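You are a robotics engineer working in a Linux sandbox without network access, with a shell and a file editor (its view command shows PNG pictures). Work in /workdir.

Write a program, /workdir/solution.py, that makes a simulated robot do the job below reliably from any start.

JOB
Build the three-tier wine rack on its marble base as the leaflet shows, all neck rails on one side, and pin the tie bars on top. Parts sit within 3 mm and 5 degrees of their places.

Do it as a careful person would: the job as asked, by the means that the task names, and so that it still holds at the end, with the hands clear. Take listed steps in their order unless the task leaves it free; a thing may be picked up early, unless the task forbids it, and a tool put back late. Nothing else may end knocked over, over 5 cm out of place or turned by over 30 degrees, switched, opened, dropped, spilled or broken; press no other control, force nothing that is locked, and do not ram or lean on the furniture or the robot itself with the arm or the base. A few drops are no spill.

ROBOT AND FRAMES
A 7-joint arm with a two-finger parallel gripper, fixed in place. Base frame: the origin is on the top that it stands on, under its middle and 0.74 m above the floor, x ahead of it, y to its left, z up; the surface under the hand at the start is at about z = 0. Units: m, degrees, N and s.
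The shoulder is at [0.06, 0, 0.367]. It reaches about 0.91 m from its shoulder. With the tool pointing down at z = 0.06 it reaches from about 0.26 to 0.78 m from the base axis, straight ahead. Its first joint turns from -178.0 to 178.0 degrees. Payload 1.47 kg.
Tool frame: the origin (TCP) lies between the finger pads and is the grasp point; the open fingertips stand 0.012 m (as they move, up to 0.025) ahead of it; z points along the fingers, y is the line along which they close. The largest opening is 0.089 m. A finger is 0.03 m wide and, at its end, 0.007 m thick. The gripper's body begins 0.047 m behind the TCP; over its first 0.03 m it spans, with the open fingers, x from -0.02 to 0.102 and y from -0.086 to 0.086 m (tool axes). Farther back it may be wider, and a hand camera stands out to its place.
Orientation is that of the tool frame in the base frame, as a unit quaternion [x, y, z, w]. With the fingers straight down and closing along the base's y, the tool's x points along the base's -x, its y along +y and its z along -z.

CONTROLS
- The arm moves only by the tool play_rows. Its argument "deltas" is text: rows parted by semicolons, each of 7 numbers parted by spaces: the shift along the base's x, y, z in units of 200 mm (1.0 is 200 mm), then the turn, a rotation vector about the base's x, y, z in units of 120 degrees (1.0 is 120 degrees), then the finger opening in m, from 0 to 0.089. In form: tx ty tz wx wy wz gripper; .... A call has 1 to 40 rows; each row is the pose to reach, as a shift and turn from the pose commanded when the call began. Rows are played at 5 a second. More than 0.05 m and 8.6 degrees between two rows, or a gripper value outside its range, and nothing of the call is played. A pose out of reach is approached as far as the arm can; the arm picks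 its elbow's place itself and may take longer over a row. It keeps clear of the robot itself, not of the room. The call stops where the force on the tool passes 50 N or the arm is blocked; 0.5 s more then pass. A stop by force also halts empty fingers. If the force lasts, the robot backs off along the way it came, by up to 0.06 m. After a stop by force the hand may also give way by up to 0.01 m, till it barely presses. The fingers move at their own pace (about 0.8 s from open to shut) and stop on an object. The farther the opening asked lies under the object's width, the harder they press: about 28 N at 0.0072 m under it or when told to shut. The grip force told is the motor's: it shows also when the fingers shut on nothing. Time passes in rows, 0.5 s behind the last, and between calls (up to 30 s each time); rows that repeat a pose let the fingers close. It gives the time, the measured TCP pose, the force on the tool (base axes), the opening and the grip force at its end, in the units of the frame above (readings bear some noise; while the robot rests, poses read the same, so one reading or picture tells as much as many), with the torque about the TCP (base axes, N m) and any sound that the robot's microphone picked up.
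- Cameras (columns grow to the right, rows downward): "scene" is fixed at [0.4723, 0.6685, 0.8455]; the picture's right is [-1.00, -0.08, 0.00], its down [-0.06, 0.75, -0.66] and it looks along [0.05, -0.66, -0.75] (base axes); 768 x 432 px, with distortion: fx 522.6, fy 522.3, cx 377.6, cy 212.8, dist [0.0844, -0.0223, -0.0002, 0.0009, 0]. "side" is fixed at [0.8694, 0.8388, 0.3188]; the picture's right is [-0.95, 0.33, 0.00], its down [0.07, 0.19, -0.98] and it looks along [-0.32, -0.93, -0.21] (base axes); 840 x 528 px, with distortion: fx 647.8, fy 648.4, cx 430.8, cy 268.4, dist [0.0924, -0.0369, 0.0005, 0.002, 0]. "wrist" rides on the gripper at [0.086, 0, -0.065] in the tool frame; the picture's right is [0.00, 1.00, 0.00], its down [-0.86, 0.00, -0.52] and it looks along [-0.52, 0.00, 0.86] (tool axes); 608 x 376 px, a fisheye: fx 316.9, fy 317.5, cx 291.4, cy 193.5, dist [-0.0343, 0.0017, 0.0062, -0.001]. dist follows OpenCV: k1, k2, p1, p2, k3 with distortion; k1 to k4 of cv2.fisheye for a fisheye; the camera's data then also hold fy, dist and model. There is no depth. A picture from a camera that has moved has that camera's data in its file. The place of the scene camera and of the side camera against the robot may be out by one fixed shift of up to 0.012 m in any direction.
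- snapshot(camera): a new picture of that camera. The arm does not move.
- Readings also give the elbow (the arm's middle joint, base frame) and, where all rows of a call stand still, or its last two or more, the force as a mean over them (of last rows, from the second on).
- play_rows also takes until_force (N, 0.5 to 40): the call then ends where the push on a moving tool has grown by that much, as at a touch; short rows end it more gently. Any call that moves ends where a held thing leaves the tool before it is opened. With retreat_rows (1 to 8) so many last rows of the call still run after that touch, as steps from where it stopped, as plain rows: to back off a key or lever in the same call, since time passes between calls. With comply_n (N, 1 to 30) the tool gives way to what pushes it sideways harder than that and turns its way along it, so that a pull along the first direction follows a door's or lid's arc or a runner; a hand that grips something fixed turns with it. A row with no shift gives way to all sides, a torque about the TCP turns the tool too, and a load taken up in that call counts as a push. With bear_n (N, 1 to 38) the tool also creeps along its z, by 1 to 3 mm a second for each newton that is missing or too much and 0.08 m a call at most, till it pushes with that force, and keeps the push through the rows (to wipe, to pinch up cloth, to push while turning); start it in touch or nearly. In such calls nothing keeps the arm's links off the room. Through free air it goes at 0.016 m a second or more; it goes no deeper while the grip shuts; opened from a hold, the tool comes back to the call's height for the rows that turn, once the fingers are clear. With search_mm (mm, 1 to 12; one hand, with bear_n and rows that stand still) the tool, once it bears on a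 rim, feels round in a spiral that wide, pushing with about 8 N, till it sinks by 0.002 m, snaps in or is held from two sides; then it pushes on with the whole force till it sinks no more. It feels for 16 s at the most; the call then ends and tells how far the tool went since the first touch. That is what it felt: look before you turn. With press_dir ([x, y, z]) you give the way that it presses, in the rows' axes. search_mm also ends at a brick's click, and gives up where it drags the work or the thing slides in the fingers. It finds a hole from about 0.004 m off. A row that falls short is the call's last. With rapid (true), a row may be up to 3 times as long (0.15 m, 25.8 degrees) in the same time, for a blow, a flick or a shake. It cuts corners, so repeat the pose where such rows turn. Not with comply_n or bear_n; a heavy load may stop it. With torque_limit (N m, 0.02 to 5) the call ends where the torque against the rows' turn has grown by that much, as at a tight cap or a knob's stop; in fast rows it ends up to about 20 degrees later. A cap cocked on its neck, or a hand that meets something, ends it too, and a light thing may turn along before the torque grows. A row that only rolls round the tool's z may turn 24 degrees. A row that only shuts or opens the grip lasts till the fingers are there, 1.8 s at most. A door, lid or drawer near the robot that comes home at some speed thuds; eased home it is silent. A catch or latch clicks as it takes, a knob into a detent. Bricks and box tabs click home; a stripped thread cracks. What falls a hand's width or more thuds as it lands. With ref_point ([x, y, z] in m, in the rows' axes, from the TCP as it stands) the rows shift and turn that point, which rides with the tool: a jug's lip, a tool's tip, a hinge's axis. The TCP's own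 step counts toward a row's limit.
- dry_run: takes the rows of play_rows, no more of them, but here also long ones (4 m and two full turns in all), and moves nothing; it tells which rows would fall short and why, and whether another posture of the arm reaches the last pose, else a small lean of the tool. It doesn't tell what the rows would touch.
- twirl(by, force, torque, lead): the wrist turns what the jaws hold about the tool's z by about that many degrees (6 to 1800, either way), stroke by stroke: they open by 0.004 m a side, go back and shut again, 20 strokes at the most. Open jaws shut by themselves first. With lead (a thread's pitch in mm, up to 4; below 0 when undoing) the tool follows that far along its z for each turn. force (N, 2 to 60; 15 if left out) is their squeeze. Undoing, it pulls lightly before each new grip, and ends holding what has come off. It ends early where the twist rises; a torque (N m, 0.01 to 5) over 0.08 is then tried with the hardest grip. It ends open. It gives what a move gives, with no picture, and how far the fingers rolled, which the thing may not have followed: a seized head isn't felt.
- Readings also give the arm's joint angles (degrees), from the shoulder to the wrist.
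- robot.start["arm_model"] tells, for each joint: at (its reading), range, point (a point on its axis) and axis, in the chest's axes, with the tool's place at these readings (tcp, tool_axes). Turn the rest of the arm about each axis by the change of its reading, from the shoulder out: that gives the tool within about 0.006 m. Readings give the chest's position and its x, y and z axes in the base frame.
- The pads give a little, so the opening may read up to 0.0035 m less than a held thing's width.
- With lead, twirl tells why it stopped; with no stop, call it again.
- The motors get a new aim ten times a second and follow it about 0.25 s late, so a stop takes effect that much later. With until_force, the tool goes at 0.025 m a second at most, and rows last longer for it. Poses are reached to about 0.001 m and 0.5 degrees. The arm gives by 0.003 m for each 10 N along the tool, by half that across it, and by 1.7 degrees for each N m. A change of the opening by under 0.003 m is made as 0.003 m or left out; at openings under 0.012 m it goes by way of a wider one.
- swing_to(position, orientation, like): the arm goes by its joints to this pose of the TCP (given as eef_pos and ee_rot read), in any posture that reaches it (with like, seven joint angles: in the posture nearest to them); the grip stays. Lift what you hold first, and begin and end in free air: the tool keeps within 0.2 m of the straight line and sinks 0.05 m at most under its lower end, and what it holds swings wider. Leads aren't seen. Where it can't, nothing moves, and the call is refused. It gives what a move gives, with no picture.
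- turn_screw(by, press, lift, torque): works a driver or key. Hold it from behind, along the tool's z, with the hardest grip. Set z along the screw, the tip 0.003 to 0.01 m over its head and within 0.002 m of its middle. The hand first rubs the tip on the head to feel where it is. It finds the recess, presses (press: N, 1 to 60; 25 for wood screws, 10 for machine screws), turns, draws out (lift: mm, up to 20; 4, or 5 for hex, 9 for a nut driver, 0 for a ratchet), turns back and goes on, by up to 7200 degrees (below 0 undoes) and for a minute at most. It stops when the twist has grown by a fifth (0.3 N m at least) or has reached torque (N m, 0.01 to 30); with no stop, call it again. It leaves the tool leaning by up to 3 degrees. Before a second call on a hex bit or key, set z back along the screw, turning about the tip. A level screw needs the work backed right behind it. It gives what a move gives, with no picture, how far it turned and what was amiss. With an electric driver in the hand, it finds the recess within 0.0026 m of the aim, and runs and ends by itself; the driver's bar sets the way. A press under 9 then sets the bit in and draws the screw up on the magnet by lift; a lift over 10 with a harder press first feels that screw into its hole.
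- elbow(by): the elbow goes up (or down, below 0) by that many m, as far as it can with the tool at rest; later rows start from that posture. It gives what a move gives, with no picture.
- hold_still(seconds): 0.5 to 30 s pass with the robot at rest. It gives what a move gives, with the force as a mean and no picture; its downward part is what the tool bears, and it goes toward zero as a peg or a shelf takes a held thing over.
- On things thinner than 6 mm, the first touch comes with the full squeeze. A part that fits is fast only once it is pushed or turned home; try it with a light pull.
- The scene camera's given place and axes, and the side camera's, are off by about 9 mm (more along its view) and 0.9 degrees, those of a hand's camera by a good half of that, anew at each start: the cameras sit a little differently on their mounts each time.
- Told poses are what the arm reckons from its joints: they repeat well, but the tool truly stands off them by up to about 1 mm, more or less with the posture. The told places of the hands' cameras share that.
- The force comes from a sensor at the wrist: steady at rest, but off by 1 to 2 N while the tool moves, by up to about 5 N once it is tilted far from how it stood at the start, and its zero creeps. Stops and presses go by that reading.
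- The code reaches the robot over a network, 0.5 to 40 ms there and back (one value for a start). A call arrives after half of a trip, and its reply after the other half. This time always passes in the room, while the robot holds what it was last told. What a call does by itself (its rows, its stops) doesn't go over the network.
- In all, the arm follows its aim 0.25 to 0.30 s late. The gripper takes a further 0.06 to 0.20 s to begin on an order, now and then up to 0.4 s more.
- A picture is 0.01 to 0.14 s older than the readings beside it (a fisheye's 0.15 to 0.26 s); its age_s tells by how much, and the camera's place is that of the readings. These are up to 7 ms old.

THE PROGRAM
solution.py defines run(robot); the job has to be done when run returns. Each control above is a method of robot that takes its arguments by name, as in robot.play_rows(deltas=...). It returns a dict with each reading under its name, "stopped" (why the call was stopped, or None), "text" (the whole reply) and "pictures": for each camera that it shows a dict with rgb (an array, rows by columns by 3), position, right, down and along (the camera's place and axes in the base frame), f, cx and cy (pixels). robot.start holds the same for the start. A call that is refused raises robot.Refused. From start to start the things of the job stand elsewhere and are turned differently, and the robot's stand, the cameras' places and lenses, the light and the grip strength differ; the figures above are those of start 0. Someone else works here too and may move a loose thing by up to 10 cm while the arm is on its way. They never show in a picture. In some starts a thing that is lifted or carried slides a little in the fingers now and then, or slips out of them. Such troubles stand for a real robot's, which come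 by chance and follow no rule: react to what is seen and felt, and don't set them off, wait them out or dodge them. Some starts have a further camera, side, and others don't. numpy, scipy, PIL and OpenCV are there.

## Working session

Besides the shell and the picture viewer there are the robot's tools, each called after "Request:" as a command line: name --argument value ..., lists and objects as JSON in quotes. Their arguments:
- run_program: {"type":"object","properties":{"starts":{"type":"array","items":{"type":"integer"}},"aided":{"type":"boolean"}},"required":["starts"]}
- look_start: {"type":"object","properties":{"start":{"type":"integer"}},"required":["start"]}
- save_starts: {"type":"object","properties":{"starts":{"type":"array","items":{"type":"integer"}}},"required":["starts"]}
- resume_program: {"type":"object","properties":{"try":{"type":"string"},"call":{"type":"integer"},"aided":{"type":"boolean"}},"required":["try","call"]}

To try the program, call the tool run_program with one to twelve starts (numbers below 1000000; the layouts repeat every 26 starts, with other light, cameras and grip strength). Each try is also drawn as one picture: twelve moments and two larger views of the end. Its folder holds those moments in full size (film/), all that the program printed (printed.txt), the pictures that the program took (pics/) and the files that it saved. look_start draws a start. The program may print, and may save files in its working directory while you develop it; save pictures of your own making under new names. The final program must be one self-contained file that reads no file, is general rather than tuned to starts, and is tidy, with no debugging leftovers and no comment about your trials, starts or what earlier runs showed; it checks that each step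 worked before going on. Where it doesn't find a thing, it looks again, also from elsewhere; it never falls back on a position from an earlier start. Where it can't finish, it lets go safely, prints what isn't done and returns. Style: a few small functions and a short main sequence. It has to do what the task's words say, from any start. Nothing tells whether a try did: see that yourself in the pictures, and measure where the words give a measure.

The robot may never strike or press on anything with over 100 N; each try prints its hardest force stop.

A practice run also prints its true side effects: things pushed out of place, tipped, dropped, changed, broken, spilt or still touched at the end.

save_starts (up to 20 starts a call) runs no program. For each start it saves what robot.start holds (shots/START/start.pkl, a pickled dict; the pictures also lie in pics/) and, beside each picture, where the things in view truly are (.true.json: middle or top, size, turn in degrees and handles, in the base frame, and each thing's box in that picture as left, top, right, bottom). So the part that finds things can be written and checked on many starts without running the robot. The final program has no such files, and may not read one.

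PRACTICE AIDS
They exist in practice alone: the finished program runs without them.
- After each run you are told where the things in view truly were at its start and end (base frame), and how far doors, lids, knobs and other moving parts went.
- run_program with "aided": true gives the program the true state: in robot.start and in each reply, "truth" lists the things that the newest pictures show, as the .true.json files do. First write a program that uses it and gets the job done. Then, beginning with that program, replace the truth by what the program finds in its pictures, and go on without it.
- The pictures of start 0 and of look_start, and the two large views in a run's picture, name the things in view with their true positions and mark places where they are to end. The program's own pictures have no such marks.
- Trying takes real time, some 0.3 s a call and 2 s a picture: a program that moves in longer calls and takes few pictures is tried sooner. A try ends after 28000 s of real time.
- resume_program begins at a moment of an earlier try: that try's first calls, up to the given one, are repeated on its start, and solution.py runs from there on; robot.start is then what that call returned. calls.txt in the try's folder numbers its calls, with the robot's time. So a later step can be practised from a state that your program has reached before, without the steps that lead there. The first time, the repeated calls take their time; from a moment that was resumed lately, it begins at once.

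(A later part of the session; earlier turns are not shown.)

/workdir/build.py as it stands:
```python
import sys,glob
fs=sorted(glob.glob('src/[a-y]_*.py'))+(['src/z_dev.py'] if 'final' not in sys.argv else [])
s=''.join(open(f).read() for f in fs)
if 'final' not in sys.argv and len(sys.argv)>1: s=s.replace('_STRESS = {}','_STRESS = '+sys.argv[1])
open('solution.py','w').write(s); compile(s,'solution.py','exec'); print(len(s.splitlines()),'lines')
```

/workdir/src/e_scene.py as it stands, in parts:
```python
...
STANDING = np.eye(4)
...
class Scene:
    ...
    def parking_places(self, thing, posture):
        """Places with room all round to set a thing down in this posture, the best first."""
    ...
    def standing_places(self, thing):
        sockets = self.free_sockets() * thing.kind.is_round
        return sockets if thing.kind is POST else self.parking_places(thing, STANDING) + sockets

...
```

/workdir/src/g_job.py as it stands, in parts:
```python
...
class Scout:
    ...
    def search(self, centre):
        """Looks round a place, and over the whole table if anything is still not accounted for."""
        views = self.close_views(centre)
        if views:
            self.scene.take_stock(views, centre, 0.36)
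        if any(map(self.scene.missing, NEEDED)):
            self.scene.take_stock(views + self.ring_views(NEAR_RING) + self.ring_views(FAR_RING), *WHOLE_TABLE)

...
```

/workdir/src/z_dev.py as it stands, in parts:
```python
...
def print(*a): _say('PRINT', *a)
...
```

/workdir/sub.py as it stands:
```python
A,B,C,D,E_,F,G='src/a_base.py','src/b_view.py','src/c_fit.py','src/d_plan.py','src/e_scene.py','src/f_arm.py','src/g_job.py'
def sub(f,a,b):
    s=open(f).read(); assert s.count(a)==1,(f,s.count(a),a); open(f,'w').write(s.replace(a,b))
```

```bash
cd /workdir; python3 - <<'E'
from sub import *
sub(E_,"else self.parking_places(thing, STANDING) + sockets","else sockets[::3] + self.parking_places(thing, STANDING)")
E
python3 build.py "{'most':3,'post':0.25,'pin':0.4,'tie bar':0.3,'neck rail':0.1,'belly rail':0.1}"
```

```text
1339 lines
```

Request:
run_program --starts '[220,221,222,223,224,225,226,227]'

```text
start 220: the program ran to its end; ended at 888 s after 433 calls; force stops 0; side effects: wr post7 on the floor; picture: runs/013_start220/film.png
truly, at the start (base frame, m): marble base middle [0.468, -0.126, 0.018], turned -172.0 degrees; neck rail middle [0.715, 0.039, 0.02], turned -16.0 degrees; belly rail middle [0.769, -0.163, 0.02], turned -175.0 degrees; rack post middle [0.287, -0.297, 0.053], turned -154.0 degrees; rack post middle [0.241, -0.32, 0.053], turned -154.0 degrees; rack post middle [0.194, -0.343, 0.053], turned -154.0 degrees; rack post middle [0.147, -0.366, 0.053], turned -154.0 degrees; neck rail middle [0.789, -0.058, 0.02], turned -176.0 degrees; belly rail middle [0.776, -0.226, 0.02], turned 180.0 degrees; rack post middle [0.31, -0.343, 0.053], turned -154.0 degrees; rack post middle [0.264, -0.366, 0.053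], turned -154.0 degrees; rack post middle [0.217, -0.389, 0.053], turned -154.0 degrees; rack post middle [0.171, -0.413, 0.053], turned -154.0 degrees; neck rail middle [0.789, -0.105, 0.02], turned -172.0 degrees; belly rail middle [0.684, -0.309, 0.02], turned 2.0 degrees; tie bar middle [0.353, 0.049, 0.007], turned -113.0 degrees
truly, at the end (base frame, m): marble base middle [0.468, -0.126, 0.018], turned -172.0 degrees; neck rail middle [0.715, 0.039, 0.02], turned -16.0 degrees; belly rail middle [0.579, 0.11, 0.02], turned -168.0 degrees; rack post middle [0.576, -0.167, 0.091], turned -157.0 degrees; rack post middle [0.562, -0.059, 0.193], turned -97.0 degrees; rack post middle [0.374, -0.194, 0.193], turned -101.0 degrees; rack post middle [0.562, -0.058, 0.091], turned -52.0 degrees; neck rail middle [0.461, -0.072, 0.04], turned -172.0 degrees; belly rail middle [0.476, -0.181, 0.142], turned -172.0 degrees; rack post middle [0.374, -0.195, 0.091], turned -173.0 degrees; rack post middle [0.359, -0.086, 0.193], turned -113.0 degrees; rack post middle [-0.273, -0.442, -0.729], turned 129.0 degrees; rack post middle [0.36, -0.085, 0.091], turned -67.0 degrees; neck rail middle [0.461, -0.072, 0.142], turned -172.0 degrees; belly rail middle [0.475, -0.181, 0.04], turned 8.0 degrees; tie bar middle [0.353, 0.049, 0.007], turned -113.0 degrees
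built 11 calls 433 setbacks 11

start 221: the program ran to its end; ended at 1031 s after 497 calls; force stops 0; side effects: none; picture: runs/013_start221/film.png
truly, at the start (base frame, m): marble base middle [0.425, -0.038, 0.018], turned 86.0 degrees; neck rail middle [0.676, -0.078, 0.02], turned 10.0 degrees; belly rail middle [0.769, -0.248, 0.02], turned -175.0 degrees; rack post middle [0.35, -0.31, 0.053], turned -174.0 degrees; rack post middle [0.298, -0.315, 0.053], turned -174.0 degrees; rack post middle [0.246, -0.321, 0.053], turned -174.0 degrees; rack post middle [0.194, -0.327, 0.053], turned -174.0 degrees; neck rail middle [0.751, -0.131, 0.02], turned -171.0 degrees; belly rail middle [0.508, -0.354, 0.02], turned 135.0 degrees; rack post middle [0.355, -0.361, 0.053], turned -174.0 degrees; rack post middle [0.304, -0.367, 0.053], turned -174.0 degrees; rack post middle [0.252, -0.373, 0.053], turned -174.0 degrees; rack post middle [0.2, -0.378, 0.053], turned -174.0 degrees; neck rail middle [0.751, -0.18, 0.02], turned -175.0 degrees; belly rail middle [0.797, -0.33, 0.02], turned -169.0 degrees; tie bar middle [0.25, -0.042, 0.007], turned 131.0 degrees
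truly, at the end (base frame, m): marble base middle [0.425, -0.038, 0.018], turned 86.0 degrees; neck rail middle [0.37, -0.034, 0.04], turned -94.0 degrees; belly rail middle [0.48, -0.042, 0.04], turned 86.0 degrees; rack post middle [0.363, -0.136, 0.091], turned -154.0 degrees; rack post middle [0.488, 0.059, 0.091], turned -124.0 degrees; rack post middle [0.378, 0.068, 0.193], turned -124.0 degrees; rack post middle [0.488, 0.059, 0.193], turned -74.0 degrees; neck rail middle [0.37, -0.034, 0.142], turned 86.0 degrees; belly rail middle [0.48, -0.043, 0.142], turned 86.0 degrees; rack post middle [0.472, -0.144, 0.091], turned -154.0 degrees; rack post middle [0.377, 0.067, 0.091], turned -124.0 degrees; rack post middle [0.363, -0.136, 0.193], turned -154.0 degrees; rack post middle [0.472, -0.144, 0.193], turned -106.0 degrees; neck rail middle [0.37, -0.034, 0.244], turned 86.0 degrees; belly rail middle [0.479, -0.042, 0.244], turned 86.0 degrees; tie bar middle [0.417, -0.14, 0.271], turned 176.0 degrees
built 20 calls 497 setbacks 4

start 222: the program ran to its end; ended at 1257 s after 562 calls; force stops 0; side effects: wr pin2 is still touched; picture: runs/013_start222/film.png
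truly, at the start (base frame, m): marble base middle [0.414, -0.256, 0.018], turned 179.0 degrees; neck rail middle [0.598, -0.019, 0.02], turned 157.0 degrees; belly rail middle [0.399, -0.426, 0.02], turned -19.0 degrees; rack post middle [0.225, -0.348, 0.053], turned 179.0 degrees; rack post middle [0.173, -0.347, 0.053], turned 179.0 degrees; rack post middle [0.121, -0.346, 0.053], turned 179.0 degrees; rack post middle [0.069, -0.345, 0.053], turned 179.0 degrees; neck rail middle [0.717, -0.158, 0.02], turned 163.0 degrees; belly rail middle [0.661, -0.396, 0.02], turned 173.0 degrees; rack post middle [0.224, -0.4, 0.053], turned 179.0 degrees; rack post middle [0.172, -0.399, 0.053], turned 179.0 degrees; rack post middle [0.12, -0.398, 0.053], turned 179.0 degrees; rack post middle [0.068, -0.396, 0.053], turned 179.0 degrees; neck rail middle [0.725, -0.327, 0.02], turned -171.0 degrees; belly rail middle [0.697, -0.454, 0.02], turned -178.0 degrees; tie bar middle [0.126, -0.185, 0.007], turned 155.0 degrees
truly, at the end (base frame, m): marble base middle [0.414, -0.256, 0.018], turned 179.0 degrees; neck rail middle [0.416, -0.2, 0.244], turned 179.0 degrees; belly rail middle [0.414, -0.311, 0.142], turned -1.0 degrees; rack post middle [0.311, -0.309, 0.091], turned 179.0 degrees; rack post middle [0.516, -0.312, 0.193], turned 42.0 degrees; rack post middle [0.314, -0.199, 0.193], turned -115.0 degrees; rack post middle [0.515, -0.313, 0.091], turned -61.0 degrees; neck rail middle [0.415, -0.202, 0.04], turned 179.0 degrees; belly rail middle [0.412, -0.311, 0.04], turned 179.0 degrees; rack post middle [0.313, -0.2, 0.091], turned -166.0 degrees; rack post middle [0.518, -0.203, 0.091], turned -166.0 degrees; rack post middle [0.311, -0.309, 0.193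], turned -167.0 degrees; rack post middle [0.518, -0.202, 0.193], turned -95.0 degrees; neck rail middle [0.415, -0.201, 0.142], turned 179.0 degrees; belly rail middle [0.414, -0.311, 0.244], turned 179.0 degrees; tie bar middle [0.312, -0.254, 0.271], turned 89.0 degrees
built 19 calls 562 setbacks 11

start 223: the program ran to its end; ended at 1476 s after 655 calls; force stops 0; side effects: none; picture: runs/013_start223/film.png
truly, at the start (base frame, m): marble base middle [0.483, -0.059, 0.018], turned 81.0 degrees; neck rail middle [0.74, 0.013, 0.02], turned 177.0 degrees; belly rail middle [0.847, -0.22, 0.02], turned 175.0 degrees; rack post middle [0.34, -0.292, 0.053], turned -177.0 degrees; rack post middle [0.288, -0.295, 0.053], turned -177.0 degrees; rack post middle [0.236, -0.298, 0.053], turned -177.0 degrees; rack post middle [0.184, -0.301, 0.053], turned -177.0 degrees; neck rail middle [0.726, -0.138, 0.02], turned -162.0 degrees; belly rail middle [0.811, -0.357, 0.02], turned -173.0 degrees; rack post middle [0.343, -0.344, 0.053], turned -177.0 degrees; rack post middle [0.291, -0.347, 0.053], turned -177.0 degrees; rack post middle [0.239, -0.35, 0.053], turned -177.0 degrees; rack post middle [0.187, -0.353, 0.053], turned -177.0 degrees; neck rail middle [0.529, -0.316, 0.02], turned 28.0 degrees; belly rail middle [0.509, -0.506, 0.02], turned 147.0 degrees; tie bar middle [0.299, -0.084, 0.007], turned -43.0 degrees
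truly, at the end (base frame, m): marble base middle [0.483, -0.059, 0.018], turned 81.0 degrees; neck rail middle [0.428, -0.051, 0.04], turned -99.0 degrees; belly rail middle [0.537, -0.067, 0.04], turned -99.0 degrees; rack post middle [0.521, -0.168, 0.091], turned -160.0 degrees; rack post middle [0.553, 0.034, 0.091], turned -58.0 degrees; rack post middle [0.443, 0.05, 0.193], turned -129.0 degrees; rack post middle [0.553, 0.034, 0.193], turned -99.0 degrees; neck rail middle [0.429, -0.051, 0.142], turned -99.0 degrees; belly rail middle [0.538, -0.068, 0.244], turned -99.0 degrees; rack post middle [0.413, -0.151, 0.091], turned -158.0 degrees; rack post middle [0.443, 0.05, 0.091], turned -129.0 degrees; rack post middle [0.413, -0.151, 0.193], turned -159.0 degrees; rack post middle [0.522, -0.168, 0.193], turned -124.0 degrees; neck rail middle [0.429, -0.05, 0.244], turned 82.0 degrees; belly rail middle [0.537, -0.067, 0.142], turned -99.0 degrees; tie bar middle [0.468, -0.16, 0.271], turned -8.0 degrees
built 20 calls 655 setbacks 12

start 224: the program ran to its end; ended at 1151 s after 502 calls; force stops 0; side effects: none; picture: runs/013_start224/film.png
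truly, at the start (base frame, m): marble base middle [0.463, -0.253, 0.018], turned 174.0 degrees; neck rail middle [0.737, -0.171, 0.02], turned 172.0 degrees; belly rail middle [0.739, -0.305, 0.02], turned -179.0 degrees; rack post middle [0.288, -0.312, 0.053], turned 176.0 degrees; rack post middle [0.236, -0.309, 0.053], turned 176.0 degrees; rack post middle [0.185, -0.306, 0.053], turned 176.0 degrees; rack post middle [0.133, -0.303, 0.053], turned 176.0 degrees; neck rail middle [0.612, -0.006, 0.02], turned 16.0 degrees; belly rail middle [0.761, -0.373, 0.02], turned 169.0 degrees; rack post middle [0.285, -0.364, 0.053], turned 176.0 degrees; rack post middle [0.233, -0.361, 0.053], turned 176.0 degrees; rack post middle [0.181, -0.358, 0.053], turned 176.0 degrees; rack post middle [0.129, -0.355, 0.053], turned 176.0 degrees; neck rail middle [0.825, -0.237, 0.02], turned -1.0 degrees; belly rail middle [0.749, -0.427, 0.02], turned 176.0 degrees; tie bar middle [0.22, -0.52, 0.007], turned 171.0 degrees
truly, at the end (base frame, m): marble base middle [0.463, -0.253, 0.018], turned 174.0 degrees; neck rail middle [0.459, -0.308, 0.142], turned 174.0 degrees; belly rail middle [0.47, -0.198, 0.04], turned 174.0 degrees; rack post middle [0.56, -0.318, 0.091], turned -171.0 degrees; rack post middle [0.369, -0.188, 0.091], turned -170.0 degrees; rack post middle [0.357, -0.297, 0.193], turned 174.0 degrees; rack post middle [0.369, -0.189, 0.193], turned -141.0 degrees; neck rail middle [0.459, -0.307, 0.244], turned -6.0 degrees; belly rail middle [0.471, -0.199, 0.142], turned 174.0 degrees; rack post middle [0.572, -0.209, 0.091], turned -156.0 degrees; rack post middle [0.357, -0.297, 0.091], turned 174.0 degrees; rack post middle [0.561, -0.318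, 0.193], turned -171.0 degrees; rack post middle [0.572, -0.208, 0.193], turned -112.0 degrees; neck rail middle [0.458, -0.307, 0.04], turned -6.0 degrees; belly rail middle [0.471, -0.198, 0.244], turned -6.0 degrees; tie bar middle [0.566, -0.263, 0.271], turned 84.0 degrees
built 19 calls 502 setbacks 10

start 225: the program ran to its end; ended at 3269 s after 1455 calls; force stops 0; side effects: none; picture: runs/013_start225/film.png
truly, at the start (base frame, m): marble base middle [0.451, -0.104, 0.018], turned -85.0 degrees; neck rail middle [0.765, 0.068, 0.02], turned 9.0 degrees; belly rail middle [0.847, -0.261, 0.02], turned -168.0 degrees; rack post middle [0.334, -0.303, 0.053], turned -174.0 degrees; rack post middle [0.283, -0.309, 0.053], turned -174.0 degrees; rack post middle [0.231, -0.315, 0.053], turned -174.0 degrees; rack post middle [0.179, -0.321, 0.053], turned -174.0 degrees; neck rail middle [0.814, -0.067, 0.02], turned 172.0 degrees; belly rail middle [0.581, -0.408, 0.02], turned 85.0 degrees; rack post middle [0.34, -0.355, 0.053], turned -174.0 degrees; rack post middle [0.288, -0.361, 0.053], turned -174.0 degrees; rack post middle [0.237, -0.367, 0.053], turned -174.0 degrees; rack post middle [0.185, -0.372, 0.053], turned -174.0 degrees; neck rail middle [0.838, -0.161, 0.02], turned -178.0 degrees; belly rail middle [0.762, -0.332, 0.02], turned -177.0 degrees; tie bar middle [0.624, -0.101, 0.007], turned 99.0 degrees
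truly, at the end (base frame, m): marble base middle [0.451, -0.104, 0.018], turned -85.0 degrees; neck rail middle [0.397, -0.109, 0.142], turned -85.0 degrees; belly rail middle [0.223, -0.505, 0.02], turned 153.0 degrees; rack post middle [0.514, -0.2, 0.091], turned 80.0 degrees; rack post middle [0.406, -0.21, 0.091], turned -128.0 degrees; rack post middle [0.514, -0.201, 0.193], turned -160.0 degrees; rack post middle [0.389, -0.007, 0.193], turned -99.0 degrees; neck rail middle [0.397, -0.108, 0.04], turned -85.0 degrees; belly rail middle [0.506, -0.099, 0.142], turned 95.0 degrees; rack post middle [0.06, -0.474, 0.011], turned 180.0 degrees; rack post middle [0.389, -0.006, 0.091], turned -129.0 degrees; rack post middle [0.498, 0.003, 0.091], turned -130.0 degrees; rack post middle [0.406, -0.21, 0.193], turned -131.0 degrees; neck rail middle [0.838, -0.161, 0.02], turned -178.0 degrees; belly rail middle [0.506, -0.099, 0.04], turned 95.0 degrees; tie bar middle [0.491, -0.389, 0.007], turned 93.0 degrees
built 11 calls 1455 setbacks 11

start 226: the program ran to its end; ended at 1596 s after 784 calls; force stops 0; side effects: none; picture: runs/013_start226/film.png
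truly, at the start (base frame, m): marble base middle [0.452, -0.459, 0.018], turned -84.0 degrees; neck rail middle [0.724, -0.147, 0.02], turned 18.0 degrees; belly rail middle [0.792, -0.281, 0.02], turned 179.0 degrees; rack post middle [0.308, -0.258, 0.053], turned 177.0 degrees; rack post middle [0.257, -0.255, 0.053], turned 177.0 degrees; rack post middle [0.205, -0.253, 0.053], turned 177.0 degrees; rack post middle [0.153, -0.25, 0.053], turned 177.0 degrees; neck rail middle [0.547, -0.093, 0.02], turned -99.0 degrees; belly rail middle [0.761, -0.321, 0.02], turned 180.0 degrees; rack post middle [0.306, -0.31, 0.053], turned 177.0 degrees; rack post middle [0.254, -0.307, 0.053], turned 177.0 degrees; rack post middle [0.202, -0.305, 0.053], turned 177.0 degrees; rack post middle [0.15, -0.302, 0.053], turned 177.0 degrees; neck rail middle [0.717, -0.234, 0.02], turned -179.0 degrees; belly rail middle [0.699, -0.371, 0.02], turned -2.0 degrees; tie bar middle [0.294, -0.062, 0.007], turned 93.0 degrees
truly, at the end (base frame, m): marble base middle [0.452, -0.459, 0.018], turned -84.0 degrees; neck rail middle [0.397, -0.465, 0.244], turned -84.0 degrees; belly rail middle [0.507, -0.454, 0.244], turned 96.0 degrees; rack post middle [0.517, -0.555, 0.091], turned -69.0 degrees; rack post middle [0.496, -0.352, 0.091], turned -174.0 degrees; rack post middle [0.386, -0.364, 0.193], turned 171.0 degrees; rack post middle [0.496, -0.352, 0.193], turned -158.0 degrees; neck rail middle [0.397, -0.465, 0.04], turned -84.0 degrees; belly rail middle [0.507, -0.454, 0.142], turned 96.0 degrees; rack post middle [0.409, -0.566, 0.091], turned -114.0 degrees; rack post middle [0.386, -0.363, 0.091], turned 171.0 degrees; rack post middle [0.408, -0.566,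 0.193], turned -98.0 degrees; rack post middle [0.517, -0.555, 0.193], turned 142.0 degrees; neck rail middle [0.398, -0.465, 0.142], turned 96.0 degrees; belly rail middle [0.507, -0.454, 0.04], turned -84.0 degrees; tie bar middle [0.691, 0.0, 0.007], turned -135.0 degrees
built 14 calls 784 setbacks 9

start 227: the program ran to its end; ended at 843 s after 244 calls; force stops 0; side effects: none; picture: runs/013_start227/film.png
truly, at the start (base frame, m): marble base middle [0.448, -0.448, 0.018], turned 15.0 degrees; neck rail middle [0.545, 0.126, 0.02], turned -137.0 degrees; belly rail middle [0.729, -0.145, 0.02], turned -176.0 degrees; rack post middle [0.32, -0.241, 0.053], turned -173.0 degrees; rack post middle [0.268, -0.248, 0.053], turned -173.0 degrees; rack post middle [0.217, -0.255, 0.053], turned -173.0 degrees; rack post middle [0.165, -0.261, 0.053], turned -173.0 degrees; neck rail middle [0.762, 0.009, 0.02], turned -177.0 degrees; belly rail middle [0.785, -0.192, 0.02], turned -171.0 degrees; rack post middle [0.327, -0.293, 0.053], turned -173.0 degrees; rack post middle [0.275, -0.299, 0.053], turned -173.0 degrees; rack post middle [0.224, -0.306, 0.053], turned -173.0 degrees; rack post middle [0.172, -0.313, 0.053], turned -173.0 degrees; neck rail middle [0.706, -0.066, 0.02], turned -171.0 degrees; belly rail middle [0.813, -0.246, 0.02], turned -166.0 degrees; tie bar middle [0.396, -0.028, 0.007], turned -83.0 degrees
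truly, at the end (base frame, m): marble base middle [0.448, -0.448, 0.018], turned 15.0 degrees; neck rail middle [0.434, -0.395, 0.142], turned -165.0 degrees; belly rail middle [0.462, -0.501, 0.04], turned 15.0 degrees; rack post middle [0.363, -0.527, 0.091], turned -75.0 degrees; rack post middle [0.268, -0.248, 0.053], turned -173.0 degrees; rack post middle [0.217, -0.254, 0.053], turned -173.0 degrees; rack post middle [0.165, -0.261, 0.053], turned -173.0 degrees; neck rail middle [0.762, 0.009, 0.02], turned -177.0 degrees; belly rail middle [0.785, -0.192, 0.02], turned -171.0 degrees; rack post middle [0.335, -0.421, 0.091], turned 164.0 degrees; rack post middle [0.534, -0.37, 0.091], turned 113.0 degrees; rack post middle [0.56, -0.476, 0.091], turned -138.0 degrees; rack post middle [0.172, -0.313, 0.053], turned -173.0 degrees; neck rail middle [0.434, -0.395, 0.04], turned -165.0 degrees; belly rail middle [0.813, -0.246, 0.02], turned -166.0 degrees; tie bar middle [0.396, -0.028, 0.007], turned -83.0 degrees
built 7 calls 244 setbacks 10
```

```bash
cd /workdir; cat > ev.py <<'E'
import sys,glob,re
for a in sys.argv[1:]:
    d=sorted(glob.glob(f'runs/*start{a}/trace.txt'))[-1]; print('==',a); seen={}
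    for l in open(d):
        if re.search('PRINT|PARK|LIMBER|SLIDE|RACK|FREE|TESTDROP|DRAG',l) or ('stock' in l and 'missing [] fallen []' not in l):
            t=l[11:].strip().replace('PRINT ','').replace('Setback: ','! '); key=re.sub(r'\.\d| \d+s$','',t)
            key=re.sub(r'\d(?=[ )])','',key); seen[key]=seen.get(key,0)+1
            if seen[key]<=(3 if 'slipped' in t or 'TEST' in t else 1): print(l[:4].strip(),re.sub(r'(?<=\d)\.\d','',t).replace(' out of the fingers','').replace("'",'')[:130],end=' | ')
    print()
E
python3 ev.py 220 221 222 223 224 225 226 227
```

```text
== 220
84 ! the belly rail could not be gripped. | 116 PARK belly rail (776 -226 20) | 134 PARK belly rail (821 -183 20) | 152 PARK tie bar (179 -130 7) | 277 TESTDROP post | 279 ! the post slipped. | 292 stock 3 views; missing [post] fallen [] 1s | 313 stock 11 views; missing [post] fallen [] 5s | 335 TESTDROP post | 337 ! the post slipped. | 346 stock 3 views; missing [] fallen [(post, (-148 -85 11))] 1s | 346 PARK post (-148 -85 11) | 354 TESTDROP post | 356 ! the post slipped. | 396 ! there is no post that can be taken. | 433 Not done, because there is no post that can be taken. Still to be fitted: post, neck rail, belly rail, tie bar, tie bar, pin, pin, | 
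== 221
72 PARK tie bar (250 -42 7) | 79 TESTDROP tie bar | 81 ! the tie bar slipped. | 92 PARK tie bar (257 -38 7) | 226 TESTDROP post | 228 ! the post slipped. | 273 TESTDROP post | 275 ! the post slipped. | 424 LIMBER [124, 49, -133, 133, 33, 86, -32] | 426 ! the arm cannot get there. | 427 FREE HAND | 497 The wine rack is built and pinned. | 
== 222
70 PARK belly rail (697 -453 20) | 87 PARK tie bar (125 -184 7) | 126 TESTDROP post | 128 ! the post slipped. | 148 SLIDE (0 0 3) 0 deg | 178 TESTDROP post | 180 ! the post slipped. | 189 stock 3 views; missing [post] fallen [(post, (117 -373 33))] 2s | 205 stock 10 views; missing [post] fallen [(post, (117 -373 33))] 5s | 205 PARK post (117 -373 33) | 205 PARK post (69 -344 53) | 220 PARK post (121 -344 53) | 234 PARK post (121 -397 53) | 255 ! the post could not be gripped. | 266 stock 3 views; missing [] fallen [(post, (118 -373 33))] 1s | 266 PARK post (67 -397 53) | 347 TESTDROP belly rail | 349 ! the belly rail slipped. | 358 stock 3 views; missing [] fallen [(post, (173 -293 53))] 1s | 562 ! there is no clear way. | 562 FREE HAND | 562 Not done, because there is no clear way. Still to be fitted: pin. | 
== 223
54 TESTDROP belly rail | 56 ! the belly rail slipped. | 83 PARK belly rail (811 -358 20) | 154 ! the post slipped. | 161 stock 3 views; missing [] fallen [(post, (395 -252 17))] 1s | 161 PARK post (395 -252 17) | 169 TESTDROP post | 171 ! the post slipped. | 178 stock 3 views; missing [] fallen [(post, (411 -340 11))] 1s | 178 PARK post (411 -340 11) | 193 PARK post (527 -421 10) | 358 TESTDROP tie bar | 360 ! the tie bar slipped. | 369 stock 3 views; missing [] fallen [(tie bar, (269 -117 12))] 1s | 369 PARK tie bar (269 -117 12) | 373 ! the tie bar is not where it was. | 382 stock 3 views; missing [tie bar]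 fallen [] 1s | 396 stock 10 views; missing [] fallen [(tie bar, (269 -118 12))] 5s | 402 ! the tie bar could not be gripped. | 484 stock 10 views; missing [tie bar] fallen [] 5s | 500 ! there is no tie bar that can be taken. | 552 ! the pin slipped. | 565 RACK 17 -> [1, 2, 3, 4, 5, 6, 7, 8, 9, 10, 11, 12, 13, 14, 15, 16] | 565 stock 3 views; missing [] fallen [(neck rail, (277 -251 25))] 4s | 565 PARK neck rail (277 -251 25) | 565 ! there is no neck rail that can be taken. | 571 RACK 16 -> [1, 2, 3, 4, 5, 6, 7, 8, 9, 10, 11, 12, 13, 14, 15, 16, 0] | 613 ! the pin slipped. | 655 The wine rack is built and pinned. | 
== 224
65 PARK belly rail (763 -374 20) | 79 PARK belly rail (751 -427 20) | 150 TESTDROP post | 152 ! the post slipped. | 232 TESTDROP post | 234 ! the post slipped. | 299 TESTDROP neck rail | 301 ! the neck rail slipped. | 310 stock 3 views; missing [] fallen [(neck rail, (591 37 11))] 4s | 310 PARK neck rail (591 37 11) | 330 PARK neck rail (686 -66 118) | 465 ! there is no clear way. | 502 Not done, because there is no clear way. Still to be fitted: pin. | 
== 225
59 SLIDE (-2 0 4) 1 deg | 77 PARK belly rail (847 -259 20) | 96 PARK tie bar (624 -100 7) | 117 TESTDROP post | 119 ! the post slipped. | 126 stock 3 views; missing [post] fallen [(post, (301 -327 33))] 1s | 142 stock 10 views; missing [post] fallen [(post, (301 -327 33))] 4s | 142 PARK post (301 -327 33) | 150 ! the post slipped. | 157 stock 3 views; missing [] fallen [(post, (334 -303 33))] 1s | 157 PARK post (334 -303 33) | 181 TESTDROP post | 183 ! the post slipped. | 190 stock 3 views; missing [post] fallen [] 1s | 204 stock 10 views; missing [post] fallen [(post, (315 -343 33))] 4s | 204 PARK post (315 -343 33) | 204 PARK post (282 -308 53) | 218 PARK post (340 -354 52) | 225 TESTDROP post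 | 234 stock 3 views; missing [post] fallen [(post, (315 -343 33)), (post, (323 -466 11))] 1s | 250 stock 10 views; missing [] fallen [(post, (315 -343 33)), (post, (323 -466 11)), (post, (339 -398 23))] 5s | 250 PARK post (339 -398 23) | 264 PARK post (323 -466 11) | 264 PARK post (287 -360 53) | 311 PARK belly rail (351 -503 20) | 339 PARK post (59 -479 11) | 353 PARK post (60 -481 11) | 585 PARK post (59 -480 12) | 599 PARK post (60 -479 12) | 646 stock 3 views; missing [] fallen [(post, (56 -490 11))] 1s | 646 PARK post (56 -490 11) | 873 SLIDE (0 0 2) 0 deg | 906 ! there is no post that can be taken. | 930 stock 10 views; missing [] fallen [(post, (60 -480 11))] 4s | 1101 stock 3 views; missing [] fallen [(post, (59 -502 11))] 1s | 1101 PARK post (59 -502 11) | 1116 stock 2 views; missing [] fallen [(post, (60 -507 11))] 1s | 1116 PARK post (60 -507 11) | 1232 stock 3 views; missing [] fallen [(post, (62 -483 11))] 1s | 1420 stock 3 views; missing [] fallen [(post, (58 -489 11))] 1s | 1455 Not done, because the post slipped. Still to be fitted: post, neck rail, belly rail, tie bar, tie bar, pin, pin, pin, pin. | 
== 226
46 ! the neck rail could not be gripped. | 112 TESTDROP post | 114 ! the post slipped. | 304 PARK tie bar (293 -61 7) | 320 PARK tie bar (689 1 7) | 334 PARK tie bar (689 -0 7) | 341 TESTDROP tie bar | 343 ! the tie bar slipped. | 352 PARK tie bar (425 -201 7) | 359 TESTDROP tie bar | 361 ! the tie bar slipped. | 368 RACK 14 -> [0, 1, 2, 3, 4, 5, 6, 7, 8, 9, 10, 11, 12] | 368 stock 3 views; missing [belly rail] fallen [] 5s | 383 stock 10 views; missing [post] fallen [] 6s | 383 ! there is no post that can be taken. | 391 stock 2 views; missing [post] fallen [] 1s | 409 RACK 13 -> [0, 1, 2, 3, 4, 5, 6, 7, 8, 10, 11, 12, 13, 9] | 409 PARK tie bar (691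 -2 7) | 493 ! there is no tie bar that can be taken. | 502 PARK tie bar (690 0 7) | 626 SLIDE (-0 -0 2) 0 deg | 784 Not done, because there is no tie bar that can be taken. Still to be fitted: tie bar, tie bar, pin, pin, pin, pin. | 
== 227
67 PARK belly rail (812 -245 20) | 67 PARK belly rail (785 -191 20) | 106 TESTDROP post | 108 ! the post slipped. | 117 stock 3 views; missing [] fallen [(post, (350 -334 11))] 1s | 117 PARK post (350 -334 11) | 132 PARK post (516 -148 11) | 142 TESTDROP post | 144 ! the post slipped. | 151 stock 3 views; missing [] fallen [(post, (558 -124 11))] 1s | 151 PARK post (558 -124 11) | 158 TESTDROP post | 160 ! the post slipped. | 169 stock 3 views; missing [] fallen [(post, (470 -171 11))] 1s | 169 PARK post (470 -171 11) | 231 ! there is no belly rail that can be taken. | 244 Not done, because there is no belly rail that can be taken. Still to be fitted: belly rail, post, post, post, post, neck rail, bel | 
```

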